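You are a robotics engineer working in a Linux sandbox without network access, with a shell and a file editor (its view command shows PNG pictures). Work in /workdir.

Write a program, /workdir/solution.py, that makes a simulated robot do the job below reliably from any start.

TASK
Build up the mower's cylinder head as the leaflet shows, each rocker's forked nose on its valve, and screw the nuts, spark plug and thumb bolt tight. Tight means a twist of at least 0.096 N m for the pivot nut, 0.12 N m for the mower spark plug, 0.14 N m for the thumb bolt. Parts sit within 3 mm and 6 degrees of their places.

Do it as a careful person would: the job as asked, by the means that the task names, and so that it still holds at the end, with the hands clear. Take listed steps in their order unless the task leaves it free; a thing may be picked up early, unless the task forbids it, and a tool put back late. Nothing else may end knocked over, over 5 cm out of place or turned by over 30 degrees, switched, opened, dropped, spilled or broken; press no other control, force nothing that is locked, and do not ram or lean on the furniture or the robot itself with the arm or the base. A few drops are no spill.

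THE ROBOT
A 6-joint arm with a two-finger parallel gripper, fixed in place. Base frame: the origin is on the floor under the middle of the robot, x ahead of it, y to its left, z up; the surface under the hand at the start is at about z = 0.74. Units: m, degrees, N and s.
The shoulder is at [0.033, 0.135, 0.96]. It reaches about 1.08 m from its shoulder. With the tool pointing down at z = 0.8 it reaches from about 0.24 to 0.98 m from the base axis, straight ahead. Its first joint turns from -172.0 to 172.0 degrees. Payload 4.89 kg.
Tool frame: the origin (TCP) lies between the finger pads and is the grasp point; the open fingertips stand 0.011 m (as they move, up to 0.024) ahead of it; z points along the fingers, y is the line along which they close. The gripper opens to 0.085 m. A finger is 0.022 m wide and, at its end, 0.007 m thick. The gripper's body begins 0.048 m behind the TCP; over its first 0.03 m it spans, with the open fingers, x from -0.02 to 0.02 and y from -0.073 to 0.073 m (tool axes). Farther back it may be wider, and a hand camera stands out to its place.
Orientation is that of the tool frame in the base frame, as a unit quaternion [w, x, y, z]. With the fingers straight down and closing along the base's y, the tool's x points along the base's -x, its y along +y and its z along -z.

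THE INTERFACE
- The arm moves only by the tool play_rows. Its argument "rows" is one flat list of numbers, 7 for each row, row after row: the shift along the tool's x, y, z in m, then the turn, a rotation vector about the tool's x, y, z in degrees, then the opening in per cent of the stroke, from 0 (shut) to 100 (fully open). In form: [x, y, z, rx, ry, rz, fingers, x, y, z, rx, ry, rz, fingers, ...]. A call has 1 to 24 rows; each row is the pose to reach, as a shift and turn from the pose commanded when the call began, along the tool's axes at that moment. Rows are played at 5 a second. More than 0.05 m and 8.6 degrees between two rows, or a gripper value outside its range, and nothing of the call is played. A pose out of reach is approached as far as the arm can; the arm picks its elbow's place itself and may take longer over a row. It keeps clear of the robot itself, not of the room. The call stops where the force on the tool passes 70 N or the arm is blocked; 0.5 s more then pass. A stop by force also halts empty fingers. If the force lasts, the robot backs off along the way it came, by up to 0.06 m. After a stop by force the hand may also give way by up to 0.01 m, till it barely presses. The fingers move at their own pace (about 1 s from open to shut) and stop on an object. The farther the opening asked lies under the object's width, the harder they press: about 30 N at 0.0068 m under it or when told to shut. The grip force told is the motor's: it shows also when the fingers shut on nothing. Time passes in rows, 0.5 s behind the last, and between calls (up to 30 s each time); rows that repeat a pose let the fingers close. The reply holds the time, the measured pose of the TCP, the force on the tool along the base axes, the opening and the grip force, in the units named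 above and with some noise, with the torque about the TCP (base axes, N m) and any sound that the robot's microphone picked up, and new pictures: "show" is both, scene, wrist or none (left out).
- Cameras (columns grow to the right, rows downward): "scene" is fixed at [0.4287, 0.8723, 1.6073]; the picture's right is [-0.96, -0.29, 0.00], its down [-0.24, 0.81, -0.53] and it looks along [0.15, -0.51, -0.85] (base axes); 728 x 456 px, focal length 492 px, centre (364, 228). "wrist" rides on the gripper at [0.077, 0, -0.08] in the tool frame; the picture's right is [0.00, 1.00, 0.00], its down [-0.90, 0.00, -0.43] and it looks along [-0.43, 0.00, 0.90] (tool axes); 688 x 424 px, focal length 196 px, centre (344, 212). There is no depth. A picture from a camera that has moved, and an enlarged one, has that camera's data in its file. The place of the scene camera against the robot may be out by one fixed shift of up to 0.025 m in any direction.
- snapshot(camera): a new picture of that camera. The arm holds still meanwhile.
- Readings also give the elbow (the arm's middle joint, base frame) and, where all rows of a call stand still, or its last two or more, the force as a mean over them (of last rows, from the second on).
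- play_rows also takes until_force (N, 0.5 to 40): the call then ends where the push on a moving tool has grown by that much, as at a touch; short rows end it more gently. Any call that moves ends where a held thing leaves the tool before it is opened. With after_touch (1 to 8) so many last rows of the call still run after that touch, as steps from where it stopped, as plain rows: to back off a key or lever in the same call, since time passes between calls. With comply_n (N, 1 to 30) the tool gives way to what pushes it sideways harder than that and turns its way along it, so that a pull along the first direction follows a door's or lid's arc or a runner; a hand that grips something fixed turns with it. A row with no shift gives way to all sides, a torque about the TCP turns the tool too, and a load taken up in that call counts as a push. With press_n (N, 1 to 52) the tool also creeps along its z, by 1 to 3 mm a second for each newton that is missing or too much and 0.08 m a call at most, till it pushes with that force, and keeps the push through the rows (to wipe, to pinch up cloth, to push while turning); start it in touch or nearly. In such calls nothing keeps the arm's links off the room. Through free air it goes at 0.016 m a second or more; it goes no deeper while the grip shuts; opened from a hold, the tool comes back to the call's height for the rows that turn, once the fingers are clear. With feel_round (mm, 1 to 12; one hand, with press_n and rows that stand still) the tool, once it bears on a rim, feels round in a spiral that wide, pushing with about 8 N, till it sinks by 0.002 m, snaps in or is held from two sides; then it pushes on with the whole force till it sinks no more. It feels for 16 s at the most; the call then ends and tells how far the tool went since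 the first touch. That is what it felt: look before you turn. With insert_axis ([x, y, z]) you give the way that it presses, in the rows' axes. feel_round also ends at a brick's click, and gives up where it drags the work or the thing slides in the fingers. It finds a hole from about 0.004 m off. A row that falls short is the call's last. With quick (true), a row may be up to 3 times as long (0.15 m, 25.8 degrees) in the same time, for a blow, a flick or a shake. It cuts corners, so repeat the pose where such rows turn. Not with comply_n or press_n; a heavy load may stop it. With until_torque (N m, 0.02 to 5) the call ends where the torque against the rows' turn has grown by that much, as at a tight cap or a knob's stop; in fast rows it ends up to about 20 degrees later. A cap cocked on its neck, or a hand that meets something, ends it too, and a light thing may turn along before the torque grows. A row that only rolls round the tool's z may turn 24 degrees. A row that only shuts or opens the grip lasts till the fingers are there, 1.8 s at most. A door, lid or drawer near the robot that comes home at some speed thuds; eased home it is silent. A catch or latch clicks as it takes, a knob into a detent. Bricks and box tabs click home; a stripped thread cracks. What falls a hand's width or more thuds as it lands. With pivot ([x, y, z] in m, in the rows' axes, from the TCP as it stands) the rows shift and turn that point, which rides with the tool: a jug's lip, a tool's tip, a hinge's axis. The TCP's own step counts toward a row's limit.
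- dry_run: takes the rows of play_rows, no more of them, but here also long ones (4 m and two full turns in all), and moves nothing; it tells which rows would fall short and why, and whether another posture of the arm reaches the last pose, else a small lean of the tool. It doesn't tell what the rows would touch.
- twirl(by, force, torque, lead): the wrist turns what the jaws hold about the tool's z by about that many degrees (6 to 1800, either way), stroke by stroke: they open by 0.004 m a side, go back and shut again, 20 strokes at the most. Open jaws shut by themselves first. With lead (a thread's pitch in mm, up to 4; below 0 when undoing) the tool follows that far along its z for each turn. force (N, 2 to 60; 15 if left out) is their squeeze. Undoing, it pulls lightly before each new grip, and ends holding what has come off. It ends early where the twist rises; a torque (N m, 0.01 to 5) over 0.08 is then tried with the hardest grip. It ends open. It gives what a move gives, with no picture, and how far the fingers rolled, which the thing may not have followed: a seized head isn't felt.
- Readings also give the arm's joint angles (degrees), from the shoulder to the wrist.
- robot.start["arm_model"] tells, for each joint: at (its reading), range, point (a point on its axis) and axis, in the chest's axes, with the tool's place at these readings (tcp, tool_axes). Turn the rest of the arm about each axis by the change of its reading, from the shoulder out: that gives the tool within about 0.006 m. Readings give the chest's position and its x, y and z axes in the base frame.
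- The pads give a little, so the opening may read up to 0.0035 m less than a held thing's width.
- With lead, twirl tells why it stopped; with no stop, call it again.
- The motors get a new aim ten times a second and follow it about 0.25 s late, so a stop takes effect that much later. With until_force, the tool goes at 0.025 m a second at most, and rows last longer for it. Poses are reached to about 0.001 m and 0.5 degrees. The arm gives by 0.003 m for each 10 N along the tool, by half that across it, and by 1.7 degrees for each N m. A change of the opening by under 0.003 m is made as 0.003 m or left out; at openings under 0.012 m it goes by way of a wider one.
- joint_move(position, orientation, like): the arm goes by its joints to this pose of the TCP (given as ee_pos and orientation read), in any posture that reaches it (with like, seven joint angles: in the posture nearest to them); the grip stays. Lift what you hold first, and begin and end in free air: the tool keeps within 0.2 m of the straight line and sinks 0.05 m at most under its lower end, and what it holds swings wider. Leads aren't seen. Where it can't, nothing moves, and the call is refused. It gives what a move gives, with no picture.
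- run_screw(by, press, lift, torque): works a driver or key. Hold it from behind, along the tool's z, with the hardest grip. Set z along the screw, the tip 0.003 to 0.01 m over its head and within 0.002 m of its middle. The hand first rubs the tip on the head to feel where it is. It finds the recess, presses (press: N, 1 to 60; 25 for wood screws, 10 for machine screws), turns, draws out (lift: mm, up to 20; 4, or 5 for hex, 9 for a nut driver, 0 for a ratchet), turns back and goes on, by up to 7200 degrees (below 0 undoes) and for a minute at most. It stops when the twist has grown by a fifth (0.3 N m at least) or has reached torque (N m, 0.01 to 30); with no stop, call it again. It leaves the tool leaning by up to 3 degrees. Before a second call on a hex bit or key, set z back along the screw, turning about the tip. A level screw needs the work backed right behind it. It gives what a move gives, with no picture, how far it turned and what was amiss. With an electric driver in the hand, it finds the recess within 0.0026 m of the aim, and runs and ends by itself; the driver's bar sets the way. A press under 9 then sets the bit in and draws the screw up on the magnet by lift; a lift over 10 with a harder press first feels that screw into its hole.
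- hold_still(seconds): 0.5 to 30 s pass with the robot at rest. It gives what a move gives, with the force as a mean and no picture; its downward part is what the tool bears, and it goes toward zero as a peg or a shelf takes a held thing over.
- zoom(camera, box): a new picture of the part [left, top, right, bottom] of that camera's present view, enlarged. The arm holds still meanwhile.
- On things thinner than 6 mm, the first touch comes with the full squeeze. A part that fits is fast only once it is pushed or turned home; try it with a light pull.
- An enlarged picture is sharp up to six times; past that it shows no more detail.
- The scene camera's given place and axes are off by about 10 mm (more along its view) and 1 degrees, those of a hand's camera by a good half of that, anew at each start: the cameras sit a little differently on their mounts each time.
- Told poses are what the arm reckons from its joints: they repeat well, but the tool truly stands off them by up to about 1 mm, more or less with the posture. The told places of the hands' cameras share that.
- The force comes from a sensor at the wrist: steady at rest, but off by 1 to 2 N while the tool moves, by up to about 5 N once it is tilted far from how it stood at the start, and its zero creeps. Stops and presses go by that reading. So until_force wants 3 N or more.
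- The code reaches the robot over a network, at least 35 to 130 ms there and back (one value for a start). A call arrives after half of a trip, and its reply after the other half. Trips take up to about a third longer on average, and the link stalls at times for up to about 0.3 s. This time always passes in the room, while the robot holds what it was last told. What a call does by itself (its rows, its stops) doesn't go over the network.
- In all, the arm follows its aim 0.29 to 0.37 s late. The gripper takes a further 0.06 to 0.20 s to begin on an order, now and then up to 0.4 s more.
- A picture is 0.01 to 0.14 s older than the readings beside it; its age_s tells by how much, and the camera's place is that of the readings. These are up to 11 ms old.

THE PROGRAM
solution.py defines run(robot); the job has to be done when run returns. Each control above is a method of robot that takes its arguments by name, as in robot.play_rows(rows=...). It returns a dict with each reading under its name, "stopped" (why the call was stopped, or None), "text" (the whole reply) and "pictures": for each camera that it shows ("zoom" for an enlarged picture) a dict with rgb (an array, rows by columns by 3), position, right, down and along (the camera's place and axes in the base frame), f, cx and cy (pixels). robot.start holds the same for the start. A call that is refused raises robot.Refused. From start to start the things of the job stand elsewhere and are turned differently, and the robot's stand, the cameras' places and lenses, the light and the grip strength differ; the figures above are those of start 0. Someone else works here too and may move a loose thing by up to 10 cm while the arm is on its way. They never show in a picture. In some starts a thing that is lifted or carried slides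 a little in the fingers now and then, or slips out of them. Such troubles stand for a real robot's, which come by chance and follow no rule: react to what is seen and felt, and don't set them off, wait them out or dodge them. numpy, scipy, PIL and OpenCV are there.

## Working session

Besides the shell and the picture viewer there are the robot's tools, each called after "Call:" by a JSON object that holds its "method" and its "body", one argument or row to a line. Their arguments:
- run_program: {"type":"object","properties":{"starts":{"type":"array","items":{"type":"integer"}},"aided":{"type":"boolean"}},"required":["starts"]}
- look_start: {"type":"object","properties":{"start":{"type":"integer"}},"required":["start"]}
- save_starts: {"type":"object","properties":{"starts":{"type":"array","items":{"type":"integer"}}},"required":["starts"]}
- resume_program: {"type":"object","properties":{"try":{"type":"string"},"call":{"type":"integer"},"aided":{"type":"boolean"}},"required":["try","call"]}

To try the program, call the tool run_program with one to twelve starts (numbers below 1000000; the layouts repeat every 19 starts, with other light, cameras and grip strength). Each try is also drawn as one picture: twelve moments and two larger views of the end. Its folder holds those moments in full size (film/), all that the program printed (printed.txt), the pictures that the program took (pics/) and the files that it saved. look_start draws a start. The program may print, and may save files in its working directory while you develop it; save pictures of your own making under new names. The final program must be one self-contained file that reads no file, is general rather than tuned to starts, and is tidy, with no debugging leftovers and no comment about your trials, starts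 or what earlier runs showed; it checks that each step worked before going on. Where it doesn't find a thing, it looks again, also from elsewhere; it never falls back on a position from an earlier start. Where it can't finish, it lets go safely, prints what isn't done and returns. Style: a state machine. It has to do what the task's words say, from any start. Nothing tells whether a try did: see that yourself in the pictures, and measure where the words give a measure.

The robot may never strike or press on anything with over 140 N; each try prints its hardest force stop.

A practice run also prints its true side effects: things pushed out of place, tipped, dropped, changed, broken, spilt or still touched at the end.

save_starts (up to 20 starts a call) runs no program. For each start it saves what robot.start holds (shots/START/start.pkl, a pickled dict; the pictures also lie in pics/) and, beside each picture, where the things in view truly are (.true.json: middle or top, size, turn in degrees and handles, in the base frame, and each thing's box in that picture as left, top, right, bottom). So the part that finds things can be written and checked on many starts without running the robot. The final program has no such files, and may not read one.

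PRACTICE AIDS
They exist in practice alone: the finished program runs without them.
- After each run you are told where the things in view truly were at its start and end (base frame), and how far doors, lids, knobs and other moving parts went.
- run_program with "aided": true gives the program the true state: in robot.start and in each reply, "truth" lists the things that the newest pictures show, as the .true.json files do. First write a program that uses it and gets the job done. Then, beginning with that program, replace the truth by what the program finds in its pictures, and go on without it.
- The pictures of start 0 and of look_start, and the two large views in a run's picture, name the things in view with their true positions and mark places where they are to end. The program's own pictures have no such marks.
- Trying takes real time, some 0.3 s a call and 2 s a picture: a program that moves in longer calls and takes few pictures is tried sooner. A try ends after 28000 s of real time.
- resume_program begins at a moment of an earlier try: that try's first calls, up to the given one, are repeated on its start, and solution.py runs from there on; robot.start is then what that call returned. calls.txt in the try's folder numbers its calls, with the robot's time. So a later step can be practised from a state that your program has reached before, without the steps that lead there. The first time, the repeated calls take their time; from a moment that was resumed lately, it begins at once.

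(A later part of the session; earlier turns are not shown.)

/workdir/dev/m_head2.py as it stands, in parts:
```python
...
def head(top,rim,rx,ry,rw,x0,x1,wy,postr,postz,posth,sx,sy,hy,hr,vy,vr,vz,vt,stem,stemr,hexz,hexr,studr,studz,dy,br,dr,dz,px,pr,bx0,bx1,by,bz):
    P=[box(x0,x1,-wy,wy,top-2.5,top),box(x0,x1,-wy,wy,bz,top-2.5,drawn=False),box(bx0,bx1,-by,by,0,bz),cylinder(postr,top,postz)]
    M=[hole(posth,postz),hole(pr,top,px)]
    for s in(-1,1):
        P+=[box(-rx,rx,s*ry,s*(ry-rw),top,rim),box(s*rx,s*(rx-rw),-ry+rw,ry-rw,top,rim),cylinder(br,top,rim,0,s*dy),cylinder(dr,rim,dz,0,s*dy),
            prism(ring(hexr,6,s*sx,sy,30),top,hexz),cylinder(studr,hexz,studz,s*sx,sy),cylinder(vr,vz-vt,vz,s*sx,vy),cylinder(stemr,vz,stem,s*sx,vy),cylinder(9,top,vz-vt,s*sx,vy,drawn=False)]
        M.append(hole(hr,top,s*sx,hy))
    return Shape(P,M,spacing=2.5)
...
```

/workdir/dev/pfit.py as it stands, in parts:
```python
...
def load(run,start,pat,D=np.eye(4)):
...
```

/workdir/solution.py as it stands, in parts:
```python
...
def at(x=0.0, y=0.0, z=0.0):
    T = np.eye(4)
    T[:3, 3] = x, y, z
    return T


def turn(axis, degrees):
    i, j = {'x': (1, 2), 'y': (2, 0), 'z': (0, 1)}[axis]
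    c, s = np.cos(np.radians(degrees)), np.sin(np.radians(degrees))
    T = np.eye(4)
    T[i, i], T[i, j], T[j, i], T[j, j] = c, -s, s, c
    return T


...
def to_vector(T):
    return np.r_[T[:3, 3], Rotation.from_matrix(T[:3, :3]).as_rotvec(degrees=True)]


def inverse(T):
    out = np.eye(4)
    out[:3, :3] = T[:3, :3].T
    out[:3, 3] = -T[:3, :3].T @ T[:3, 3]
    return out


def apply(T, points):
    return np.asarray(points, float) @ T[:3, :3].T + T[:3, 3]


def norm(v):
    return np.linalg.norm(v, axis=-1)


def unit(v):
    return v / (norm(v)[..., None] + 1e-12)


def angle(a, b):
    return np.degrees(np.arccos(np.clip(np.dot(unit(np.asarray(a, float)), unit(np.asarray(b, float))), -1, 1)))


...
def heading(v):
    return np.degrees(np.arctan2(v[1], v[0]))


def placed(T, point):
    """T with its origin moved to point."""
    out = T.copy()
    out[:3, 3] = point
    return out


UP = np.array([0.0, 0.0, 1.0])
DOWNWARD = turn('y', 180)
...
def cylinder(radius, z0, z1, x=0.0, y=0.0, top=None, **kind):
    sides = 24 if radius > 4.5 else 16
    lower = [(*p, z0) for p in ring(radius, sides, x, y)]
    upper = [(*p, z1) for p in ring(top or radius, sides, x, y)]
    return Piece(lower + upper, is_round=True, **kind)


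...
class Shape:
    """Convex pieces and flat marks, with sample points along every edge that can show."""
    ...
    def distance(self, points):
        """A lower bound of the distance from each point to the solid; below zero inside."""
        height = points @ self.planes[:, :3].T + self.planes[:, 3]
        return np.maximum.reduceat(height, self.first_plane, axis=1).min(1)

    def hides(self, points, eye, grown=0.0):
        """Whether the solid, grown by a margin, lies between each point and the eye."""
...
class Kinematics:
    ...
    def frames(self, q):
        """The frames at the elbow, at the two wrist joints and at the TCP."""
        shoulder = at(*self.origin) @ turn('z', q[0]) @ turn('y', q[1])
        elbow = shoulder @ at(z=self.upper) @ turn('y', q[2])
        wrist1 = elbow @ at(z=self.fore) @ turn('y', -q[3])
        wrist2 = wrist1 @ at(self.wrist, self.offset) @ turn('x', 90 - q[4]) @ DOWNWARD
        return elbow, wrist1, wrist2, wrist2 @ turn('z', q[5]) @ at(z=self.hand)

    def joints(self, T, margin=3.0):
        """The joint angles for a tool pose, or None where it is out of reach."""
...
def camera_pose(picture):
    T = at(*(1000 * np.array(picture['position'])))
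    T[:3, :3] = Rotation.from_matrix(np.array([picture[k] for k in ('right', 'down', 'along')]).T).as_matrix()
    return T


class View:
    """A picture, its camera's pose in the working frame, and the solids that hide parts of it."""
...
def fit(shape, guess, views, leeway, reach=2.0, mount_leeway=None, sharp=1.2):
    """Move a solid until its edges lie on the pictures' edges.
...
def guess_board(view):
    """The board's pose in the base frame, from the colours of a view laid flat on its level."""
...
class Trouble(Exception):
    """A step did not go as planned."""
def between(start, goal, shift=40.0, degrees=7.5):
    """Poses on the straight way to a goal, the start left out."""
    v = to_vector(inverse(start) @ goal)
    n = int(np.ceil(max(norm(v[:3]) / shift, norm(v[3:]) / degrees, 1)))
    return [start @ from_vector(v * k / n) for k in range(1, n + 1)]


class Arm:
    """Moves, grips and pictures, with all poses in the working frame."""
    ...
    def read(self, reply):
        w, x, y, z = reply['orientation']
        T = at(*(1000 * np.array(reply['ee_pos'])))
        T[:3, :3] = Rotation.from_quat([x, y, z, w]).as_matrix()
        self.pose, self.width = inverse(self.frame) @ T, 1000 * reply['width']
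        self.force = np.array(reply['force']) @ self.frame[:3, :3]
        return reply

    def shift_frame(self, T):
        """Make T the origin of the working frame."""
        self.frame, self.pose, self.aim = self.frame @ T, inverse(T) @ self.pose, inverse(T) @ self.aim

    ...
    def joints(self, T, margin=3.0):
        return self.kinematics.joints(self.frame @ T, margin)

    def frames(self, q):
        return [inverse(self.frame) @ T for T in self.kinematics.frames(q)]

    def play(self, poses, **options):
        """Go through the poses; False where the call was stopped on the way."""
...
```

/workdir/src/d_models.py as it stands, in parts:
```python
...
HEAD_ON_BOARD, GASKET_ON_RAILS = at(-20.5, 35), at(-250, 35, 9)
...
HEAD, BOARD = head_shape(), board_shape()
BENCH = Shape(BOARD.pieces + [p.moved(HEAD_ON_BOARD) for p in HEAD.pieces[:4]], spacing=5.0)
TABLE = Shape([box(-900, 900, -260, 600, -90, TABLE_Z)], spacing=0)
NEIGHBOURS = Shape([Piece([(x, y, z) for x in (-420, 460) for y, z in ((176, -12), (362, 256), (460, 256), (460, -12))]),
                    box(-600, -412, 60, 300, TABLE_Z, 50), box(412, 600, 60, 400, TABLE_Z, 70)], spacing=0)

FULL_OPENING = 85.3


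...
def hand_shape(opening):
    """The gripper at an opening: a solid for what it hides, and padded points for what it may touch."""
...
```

View /workdir/v/a.png

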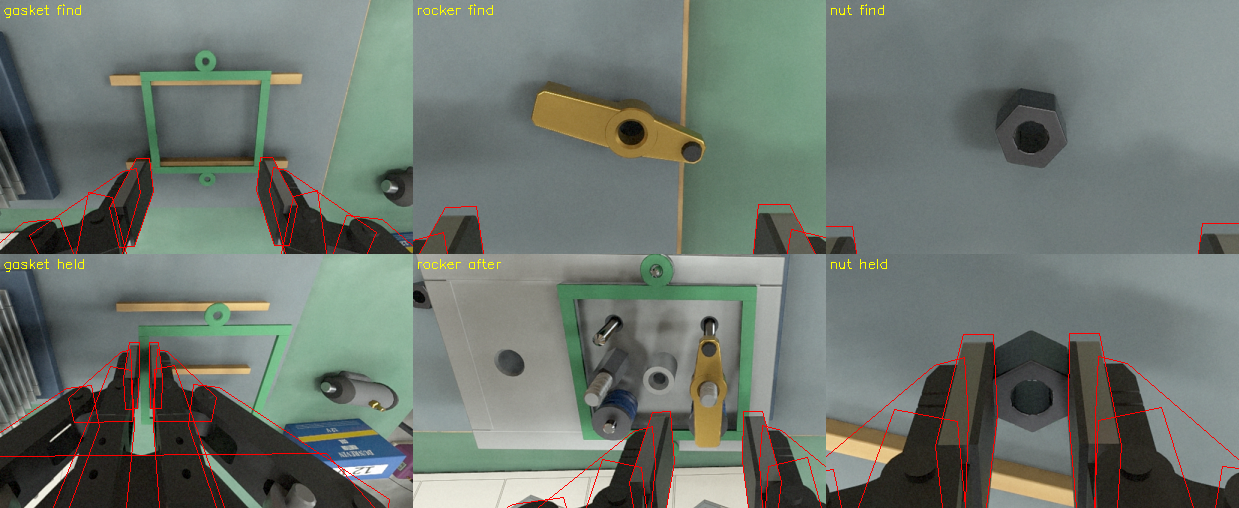

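```bash
cd /workdir; cat > src/g_cell.py <<'EOF'


# ---------------------------------------------------------------- moving and looking among known things

class Thing:
    def __init__(self, shape, pose, kind=None):
        self.shape, self.pose, self.kind = shape, pose, kind

    @property
    def middle(self):
        return apply(self.pose, self.shape.middle)

    def clearance(self, points, paddings):
        """The least distance to the padded points, told up to FAR."""
        local = apply(inverse(self.pose), points)
        near = np.maximum(self.shape.low - local, local - self.shape.high).max(1) < paddings + FAR
        return min(FAR, (self.shape.distance(local[near]) - paddings[near]).min()) if near.any() else FAR


FAR = 12.0
CRUISING_Z = 70.0
GAZE = unit(np.array([-0.31, 0.0, 0.95]))
LEANS = [(0, 0), (-15, 0), (15, 0), (-30, 0), (35, 0), (0, 20), (0, -20), (-10, 35), (-10, -35)]


def pointing(yaw, lean=0.0, side=0.0):
    """The hand pointing down; a lean above zero lifts the camera."""
    return turn('z', yaw) @ DOWNWARD @ turn('y', lean) @ turn('x', side)


class Cell:
    """The arm together with what is known to stand around it."""

    def __init__(self, robot):
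        self.arm = Arm(robot)
        self.board, self.head = Thing(BOARD, np.eye(4)), Thing(HEAD, HEAD_ON_BOARD)
        self.loose, self.seated = [], []
        self.held = None

    def things(self, without=None):
        seated = [Thing(kind.shape, self.head.pose @ seat, kind) for kind, seat in self.seated]
        return [t for t in [self.board, self.head] + self.loose + seated if t is not without]

    def obstacles(self, without=None):
        room = [Thing(TABLE, self.board.pose), Thing(NEIGHBOURS, self.board.pose), Thing(STAND, inverse(self.arm.frame))]
        return room + self.things(without)

    def body(self, T, opening):
        """Padded points on the hand and the wrist; None where the pose is out of reach."""
        q = self.arm.joints(T)
        if q is None:
            return None
        elbow, wrist1, wrist2, _ = self.arm.frames(q)
        _, points, paddings = hand_shape(round(opening))
        forearm = np.linspace(elbow[:3, 3], wrist1[:3, 3], 10)
        if norm(apply(T, [(85, 0, -95), (0, 0, -90), (0, 0, -20)])[:, None] - forearm).min() < 95:
            return None
        links = [*forearm[4:], apply(wrist1, (0, 134, 0)), wrist2[:3, 3], apply(T, (0, 0, -185))]
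        return np.vstack([apply(T, points), links]), np.r_[paddings, [60.0] * 8, 48.0]

    def clearance(self, T, opening, obstacles, load=None):
        """How near the hand, and a load in it, come to the obstacles."""
        body = self.body(T, opening)
        if body is None:
            return -np.inf
        points, paddings = body
        if load is not None:
            points = np.vstack([points, apply(T @ load.pose, load.shape.corners)])
            paddings = np.r_[paddings, np.zeros(len(load.shape.corners))]
        least = FAR
        for thing in obstacles:
            least = min(least, thing.clearance(points, paddings))
            if least < -3:
                break
        return least

    def lowest(self, T):
        """The height of the lowest point of the hand and of what it holds."""
        z = apply(T, hand_shape(round(self.arm.opening))[1])[:, 2].min()
        return z if self.held is None else min(z, apply(T @ self.held.pose, self.held.shape.corners)[:, 2].min())

    def raised(self, T, height):
        """T lifted so that nothing hangs below a height, and drawn in where that is out of reach."""
        lifted = at(z=max(0.0, height - self.lowest(T))) @ T
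        outward = unit(((self.arm.frame @ T)[:3, 3] * (1, 1, 0)) @ self.arm.frame[:3, :3])
        options = [at(*(-way * outward)) @ lifted for way in (0, 15, 30, 60, 90, -30, -60)]
        return next((option for option in options if self.arm.joints(option) is not None), T)

    def swing(self, start, goal):
        """Poses on the way through joint space, the start left out."""
        q0, q1 = self.arm.joints(start, 0), self.arm.joints(goal, 0)
        if q0 is None or q1 is None:
            return between(start, goal)
        for n in itertools.count(max(1, int(np.abs(q1 - q0).max() / 8))):
            poses = [start] + [self.arm.frames(q0 + (q1 - q0) * k / n)[3] for k in range(1, n)] + [goal]
            if all(len(between(a, b, 46, 8.2)) == 1 for a, b in zip(poses, poses[1:])):
                return poses[1:]

    def travel(self, goal):
        """Go to a pose over everything that stands in the way."""
        arm, obstacles = self.arm, self.obstacles()
        ends = [(T, self.clearance(T, arm.opening, obstacles, self.held)) for T in (arm.aim, goal)]

        def is_clear(T):
            wanted = min(FAR - 2, *(room - 1 + 0.05 * norm(T[:3, 3] - end[:3, 3]) for end, room in ends))
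            return self.clearance(T, arm.opening, obstacles, self.held) >= wanted

        for height in CRUISING_Z + np.array([0, 40, 80, 120, 170, 230, 300]):
            up, over = self.raised(arm.aim, height), self.raised(goal, height)
            way = self.swing(up, over)
            if min(self.lowest(T) for T in way) < CRUISING_Z - 15:
                continue
            way = between(arm.aim, up) * (norm(up[:3, 3] - arm.aim[:3, 3]) > 1) + way
            way += between(over, goal) * (norm(over[:3, 3] - goal[:3, 3]) > 1)
            if all(is_clear(T) for a, b in zip([arm.aim] + way, way) for T in between(a, b, 16, 5)):
                if not arm.play(way + [goal]):
                    raise Trouble('the arm was stopped on its way')
                return
        raise Trouble('no free way for the arm')

    def view(self, point=None, radius=np.inf, without=None):
        """A picture from where the hand stands, enlarged to a ball about a point."""
        arm = self.arm
        zoom = 1.0 if point is None else min(6.0, 1.05 * norm(point - (arm.pose @ arm.mount)[:3, 3]) / radius)
        picture, pose = arm.picture(point, zoom)
        screens = [(hand_shape(round(arm.width))[0], arm.pose, 0.8)]
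        screens += [(t.shape, t.pose, 0.3) for t in self.things(without)]
        return View(picture, pose, screens)

    def viewpoint(self, targets, distance, earlier=(), without=None):
        """A hand pose that shows the target points well, from another side than the earlier views."""
        arm, point, options = self.arm, targets.mean(0), []
        now, screens, obstacles = arm.joints(arm.aim, 0), self.things(without), self.obstacles()
        for yaw, (lean, side), scale in itertools.product(range(0, 360, 30), LEANS, (1, 1.35)):
            R = pointing(yaw, lean, side)
            eye = point - scale * distance * R[:3, :3] @ GAZE
            T = placed(R, eye - (R @ arm.mount)[:3, 3])
            q = arm.joints(T)
            if q is not None:
                apart = min([angle(eye - point, v.eye - point) for v in earlier], default=90)
                cost = (0 if now is None else np.abs(q - now).max() / 120) + max(0, 36 - apart) / 8
                cost += abs(angle(eye - point, UP) - 25) / 25 + abs(side) / 50 + 4 * (scale - 1)
                options.append((cost, T, eye))
        best = (np.inf, None)
        for cost, T, eye in sorted(options, key=lambda option: option[0]):
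            if cost < best[0]:
                hidden = np.any([t.shape.hides(apply(inverse(t.pose), targets), apply(inverse(t.pose), eye))
                                 for t in screens], axis=0)
                cost += 6 * hidden.mean()
                if cost < best[0] and self.clearance(T, arm.opening, obstacles, self.held) >= FAR - 1:
                    best = cost, T
        if best[1] is None:
            raise Trouble('no place to look from')
        return best[1]

    def look(self, point, radius, distance, earlier=(), without=None, targets=None):
        """Go to a good place and take a picture of a ball about a point."""
        self.travel(self.viewpoint(point[None] if targets is None else targets, distance, earlier, without))
        return self.view(point, radius, without)
EOF
python3 - <<'EOF'
import re
p='/workdir/src/d_models.py'; s=open(p).read()
s=s.replace("""FULL_OPENING = 85.3
""","""STAND = Shape([cylinder(190, 0, 1060, 30)], spacing=0)

FULL_OPENING = 85.3
""").replace("spacing=0)\n\nSTAND","spacing=0)\nSTAND")
open(p,'w').write(s)
EOF
cat > dev/x2.py <<'EOF'
import pickle
LOG=[]
def run(robot):
    try: go(robot)
    finally: pickle.dump(LOG,open('log.pkl','wb'))
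def go(robot):
    np.set_printoptions(precision=2,suppress=True,linewidth=200)
    c=Cell(robot); a=c.arm
    def log(tag,v,**k): LOG.append(dict(tag=tag,pic=dict(rgb=v.rgb,f=v.f,cx=v.centre[0]+.5,cy=v.centre[1]+.5),C=v.pose,pose=a.pose,width=a.width,**k)); return v
    p=robot.start['pictures']['scene']; s,B=guess_board(View(p,camera_pose(p))); print('scene',s)
    a.shift_frame(B)
    c.travel(c.viewpoint(np.array([[0,-20,0.]]),420))
    pic,C=a.picture(); hand=[(hand_shape(round(a.width))[0],a.pose,3)]
    s,B=guess_board(View(pic,a.frame@C,[(h,a.frame@T,m) for h,T,m in hand])); B=inverse(a.frame)@B; print('wrist',s,to_vector(B))
    over=log('over',View(pic,C,hand))
    B,s,_=fit(BENCH,B,[over],(20,20,8,.8,.8,3),22); print('bench',s,to_vector(B))
    c.board.pose=B; c.head.pose=B@HEAD_ON_BOARD
    vs=[]; pt=apply(c.head.pose,[20,0,85])
    for k in range(4): vs.append(log('cal',c.look(pt,95,230,vs,c.head)))
    for v in vs: v.screens=v.screens[:1]
    H,s,D=fit(HEAD,placed(turn('z',heading(B[:,0])),[*c.head.pose[:2,3],0]),vs,(12,12,2,.1,.1,3),14,(8,8,8,1,1,1)); a.camera_error=D
    print('cal',s,to_vector(H),to_vector(D),[to_vector(inverse(H)@fit(HEAD,H,[v],(3,3,3,1,1,1),2)[0])[:3] for v in vs])
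    c.head.pose=H; over.pose=over.pose@D
    B,s,_=fit(BOARD,H@inverse(HEAD_ON_BOARD),[over],(10,10,1,.1,.1,2),8); print('board',s,to_vector(B),to_vector(inverse(B)@H)); c.board.pose=B
    for x,y in ((-330,80),(-330,-80),(-110,-80),(-110,80),(110,80),(110,-80),(330,-80),(330,80)):
        log('survey',c.look(apply(B,[x,y,0.]),135,310))
    tr=[]
    for t in robot.start['truth']:
        P=inverse(a.frame)@at(*(1000*np.array(t['centre'])))@turn('z',t['yaw']); tr.append((t['name'],P,t['tilt'],t['size']))
    LOG.append(dict(tag='truth',things=tr,B=B,H=H,frame=a.frame,D=D))
    print('t',a.read(robot.hold_still(seconds=.5))['time'])
    c.loose=[Thing(Shape([cylinder(max(t[3][:2])*500,-10,t[3][2]*500)],spacing=0),t[1]) for t in tr if any(k in t[0] for k in('rod','plug','valve'))]
    for i,(name,P,tilt,size) in enumerate(tr):
        if any(k in name for k in('rocker','nut','valve','bolt')):
            r=norm(np.array(size))*500; vs=[]; me=next((t for t in c.loose if t.pose is P),None)
            for k in range(2): vs.append(log('close',c.look(P[:3,3],r+14,150+1.2*r,vs,me),i=i))
EOF
cat src/[a-g]_*.py dev/x2.py > solution.py; python3 -c "exec(open('solution.py').read())"
```

```text
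(no output)
```

Call:
{"method": "run_program", "body": {
  "starts": [1,3,7,8],
  "aided": true
}}

```text
start 1: the program crashed; ended at 0 s after 0 calls; force stops 0; side effects: none; picture: runs/009_start1/film.png
truly, at the start (base frame, m): cover gasket middle [0.677, 0.45, 0.762], turned -90.0 degrees; push rod middle [0.554, 0.035, 0.799], turned -90.0 degrees; rocker arm middle [0.554, 0.531, 0.758], turned -41.0 degrees; push rod middle [0.554, -0.011, 0.799], turned -90.0 degrees; rocker arm middle [0.484, 0.359, 0.745], turned 179.0 degrees; valve cover middle [0.705, -0.097, 0.784], turned 57.0 degrees; pivot nut middle [0.49, 0.202, 0.748], turned -24.0 degrees; pivot nut middle [0.787, 0.325, 0.748], turned 90.0 degrees; mower spark plug middle [0.552, -0.065, 0.806], turned -90.0 degrees; thumb bolt middle [0.631, 0.037, 0.761], turned 15.0 degrees; mower cylinder head middle [0.677, 0.192, 0.815], turned -90.0 degrees
truly, at the end (base frame, m): cover gasket middle [0.677, 0.45, 0.762], turned -90.0 degrees; push rod middle [0.554, 0.035, 0.799], turned -90.0 degrees; rocker arm middle [0.554, 0.531, 0.758], turned -41.0 degrees; push rod middle [0.554, -0.011, 0.799], turned -90.0 degrees; rocker arm middle [0.484, 0.359, 0.745], turned 179.0 degrees; valve cover middle [0.705, -0.097, 0.784], turned 57.0 degrees; pivot nut middle [0.49, 0.202, 0.748], turned -24.0 degrees; pivot nut middle [0.787, 0.325, 0.748], turned 90.0 degrees; mower spark plug middle [0.552, -0.065, 0.806], turned -90.0 degrees; thumb bolt middle [0.631, 0.037, 0.761], turned 15.0 degrees; mower cylinder head middle [0.677, 0.192, 0.815], turned -90.0 degrees
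scene 1.6747388
Traceback (most recent call last):
  File "solution.py", line 749, in run
    try: go(robot)
         ~~^^^^^^^
  File "solution.py", line 757, in go
    c.travel(c.viewpoint(np.array([[0,-20,0.]]),420))
    ~~~~~~~~^^^^^^^^^^^^^^^^^^^^^^^^^^^^^^^^^^^^^^^^^
  File "solution.py", line 699, in travel
    way = between(arm.aim, up) * (norm(up[:3, 3] - arm.aim[:3, 3]) > 1) + way
          ~~~~~~~~~~~~~~~~~~~~~^~~~~~~~~~~~~~~~~~~~~~~~~~~~~~~~~~~~~~~~
TypeError: can't multiply sequence by non-int of type 'numpy.bool'

start 3: the program crashed; ended at 0 s after 0 calls; force stops 0; side effects: none; picture: runs/009_start3/film.png
truly, at the start (base frame, m): cover gasket middle [0.514, 0.514, 0.762], turned -45.0 degrees; push rod middle [0.721, 0.133, 0.799], turned -45.0 degrees; rocker arm middle [0.403, 0.586, 0.752], turned 179.0 degrees; push rod middle [0.753, 0.101, 0.799], turned -45.0 degrees; rocker arm middle [0.65, 0.502, 0.758], turned 34.0 degrees; valve cover middle [0.971, 0.159, 0.784], turned 121.0 degrees; pivot nut middle [0.337, 0.455, 0.758], turned -74.0 degrees; pivot nut middle [0.761, 0.201, 0.758], turned 78.0 degrees; mower spark plug middle [0.79, 0.061, 0.806], turned -45.0 degrees; thumb bolt middle [0.875, -0.015, 0.754], turned -11.0 degrees; mower cylinder head middle [0.696, 0.332, 0.815], turned -45.0 degrees; engine board middle [0.666, 0.312, 0.761], turned -45.0 degrees
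truly, at the end (base frame, m): cover gasket middle [0.514, 0.514, 0.762], turned -45.0 degrees; push rod middle [0.721, 0.133, 0.799], turned -45.0 degrees; rocker arm middle [0.403, 0.586, 0.752], turned 179.0 degrees; push rod middle [0.753, 0.101, 0.799], turned -45.0 degrees; rocker arm middle [0.65, 0.502, 0.758], turned 34.0 degrees; valve cover middle [0.971, 0.159, 0.784], turned 121.0 degrees; pivot nut middle [0.337, 0.455, 0.758], turned -74.0 degrees; pivot nut middle [0.761, 0.201, 0.758], turned 78.0 degrees; mower spark plug middle [0.79, 0.061, 0.806], turned -45.0 degrees; thumb bolt middle [0.875, -0.015, 0.754], turned -11.0 degrees; mower cylinder head middle [0.696, 0.332, 0.815], turned -45.0 degrees; engine board middle [0.666, 0.312, 0.761], turned -45.0 degrees
scene 1.905046
Traceback (most recent call last):
  File "solution.py", line 749, in run
    try: go(robot)
         ~~^^^^^^^
  File "solution.py", line 757, in go
    c.travel(c.viewpoint(np.array([[0,-20,0.]]),420))
    ~~~~~~~~^^^^^^^^^^^^^^^^^^^^^^^^^^^^^^^^^^^^^^^^^
  File "solution.py", line 699, in travel
    way = between(arm.aim, up) * (norm(up[:3, 3] - arm.aim[:3, 3]) > 1) + way
          ~~~~~~~~~~~~~~~~~~~~~^~~~~~~~~~~~~~~~~~~~~~~~~~~~~~~~~~~~~~~~
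TypeError: can't multiply sequence by non-int of type 'numpy.bool'

start 7: the program crashed; ended at 0 s after 0 calls; force stops 0; side effects: none; picture: runs/009_start7/film.png
truly, at the start (base frame, m): cover gasket middle [0.656, -0.443, 0.762], turned -135.0 degrees; push rod middle [0.275, -0.65, 0.799], turned -135.0 degrees; rocker arm middle [0.647, -0.268, 0.758], turned 161.0 degrees; push rod middle [0.243, -0.682, 0.799], turned -135.0 degrees; rocker arm middle [0.436, -0.51, 0.758], turned 127.0 degrees; valve cover middle [0.268, -0.879, 0.784], turned -44.0 degrees; pivot nut middle [0.61, -0.556, 0.758], turned -125.0 degrees; pivot nut middle [0.526, -0.424, 0.758], turned 58.0 degrees; mower spark plug middle [0.203, -0.719, 0.806], turned -135.0 degrees; thumb bolt middle [0.34, -0.814, 0.762], turned 146.0 degrees
truly, at the end (base frame, m): cover gasket middle [0.656, -0.443, 0.762], turned -135.0 degrees; push rod middle [0.275, -0.65, 0.799], turned -135.0 degrees; rocker arm middle [0.647, -0.268, 0.758], turned 161.0 degrees; push rod middle [0.243, -0.682, 0.799], turned -135.0 degrees; rocker arm middle [0.436, -0.51, 0.758], turned 127.0 degrees; valve cover middle [0.268, -0.879, 0.784], turned -44.0 degrees; pivot nut middle [0.61, -0.556, 0.758], turned -125.0 degrees; pivot nut middle [0.526, -0.424, 0.758], turned 58.0 degrees; mower spark plug middle [0.203, -0.719, 0.806], turned -135.0 degrees; thumb bolt middle [0.34, -0.814, 0.762], turned 146.0 degrees
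scene 1.9297559
Traceback (most recent call last):
  File "solution.py", line 749, in run
    try: go(robot)
         ~~^^^^^^^
  File "solution.py", line 757, in go
    c.travel(c.viewpoint(np.array([[0,-20,0.]]),420))
    ~~~~~~~~^^^^^^^^^^^^^^^^^^^^^^^^^^^^^^^^^^^^^^^^^
  File "solution.py", line 699, in travel
    way = between(arm.aim, up) * (norm(up[:3, 3] - arm.aim[:3, 3]) > 1) + way
          ~~~~~~~~~~~~~~~~~~~~~^~~~~~~~~~~~~~~~~~~~~~~~~~~~~~~~~~~~~~~~
TypeError: can't multiply sequence by non-int of type 'numpy.bool'

start 8: the program crashed; ended at 0 s after 0 calls; force stops 0; side effects: none; picture: runs/009_start8/film.png
truly, at the start (base frame, m): cover gasket middle [0.827, 0.55, 0.762], turned -90.0 degrees; push rod middle [0.704, 0.135, 0.799], turned -90.0 degrees; rocker arm middle [0.708, 0.424, 0.758], turned -72.0 degrees; push rod middle [0.704, 0.089, 0.799], turned -90.0 degrees; rocker arm middle [0.68, 0.615, 0.758], turned 126.0 degrees; valve cover middle [0.834, -0.017, 0.784], turned -7.0 degrees; pivot nut middle [0.692, 0.33, 0.758], turned -121.0 degrees; pivot nut middle [0.781, 0.659, 0.758], turned -76.0 degrees; mower spark plug middle [0.702, 0.035, 0.806], turned -90.0 degrees; thumb bolt middle [0.699, 0.212, 0.762], turned -63.0 degrees
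truly, at the end (base frame, m): cover gasket middle [0.827, 0.55, 0.762], turned -90.0 degrees; push rod middle [0.704, 0.135, 0.799], turned -90.0 degrees; rocker arm middle [0.708, 0.424, 0.758], turned -72.0 degrees; push rod middle [0.704, 0.089, 0.799], turned -90.0 degrees; rocker arm middle [0.68, 0.615, 0.758], turned 126.0 degrees; valve cover middle [0.834, -0.017, 0.784], turned -7.0 degrees; pivot nut middle [0.692, 0.33, 0.758], turned -121.0 degrees; pivot nut middle [0.781, 0.659, 0.758], turned -76.0 degrees; mower spark plug middle [0.702, 0.035, 0.806], turned -90.0 degrees; thumb bolt middle [0.699, 0.212, 0.762], turned -63.0 degrees
scene 2.1010547
Traceback (most recent call last):
  File "solution.py", line 749, in run
    try: go(robot)
         ~~^^^^^^^
  File "solution.py", line 757, in go
    c.travel(c.viewpoint(np.array([[0,-20,0.]]),420))
    ~~~~~~~~^^^^^^^^^^^^^^^^^^^^^^^^^^^^^^^^^^^^^^^^^
  File "solution.py", line 699, in travel
    way = between(arm.aim, up) * (norm(up[:3, 3] - arm.aim[:3, 3]) > 1) + way
          ~~~~~~~~~~~~~~~~~~~~~^~~~~~~~~~~~~~~~~~~~~~~~~~~~~~~~~~~~~~~~
TypeError: can't multiply sequence by non-int of type 'numpy.bool'
```

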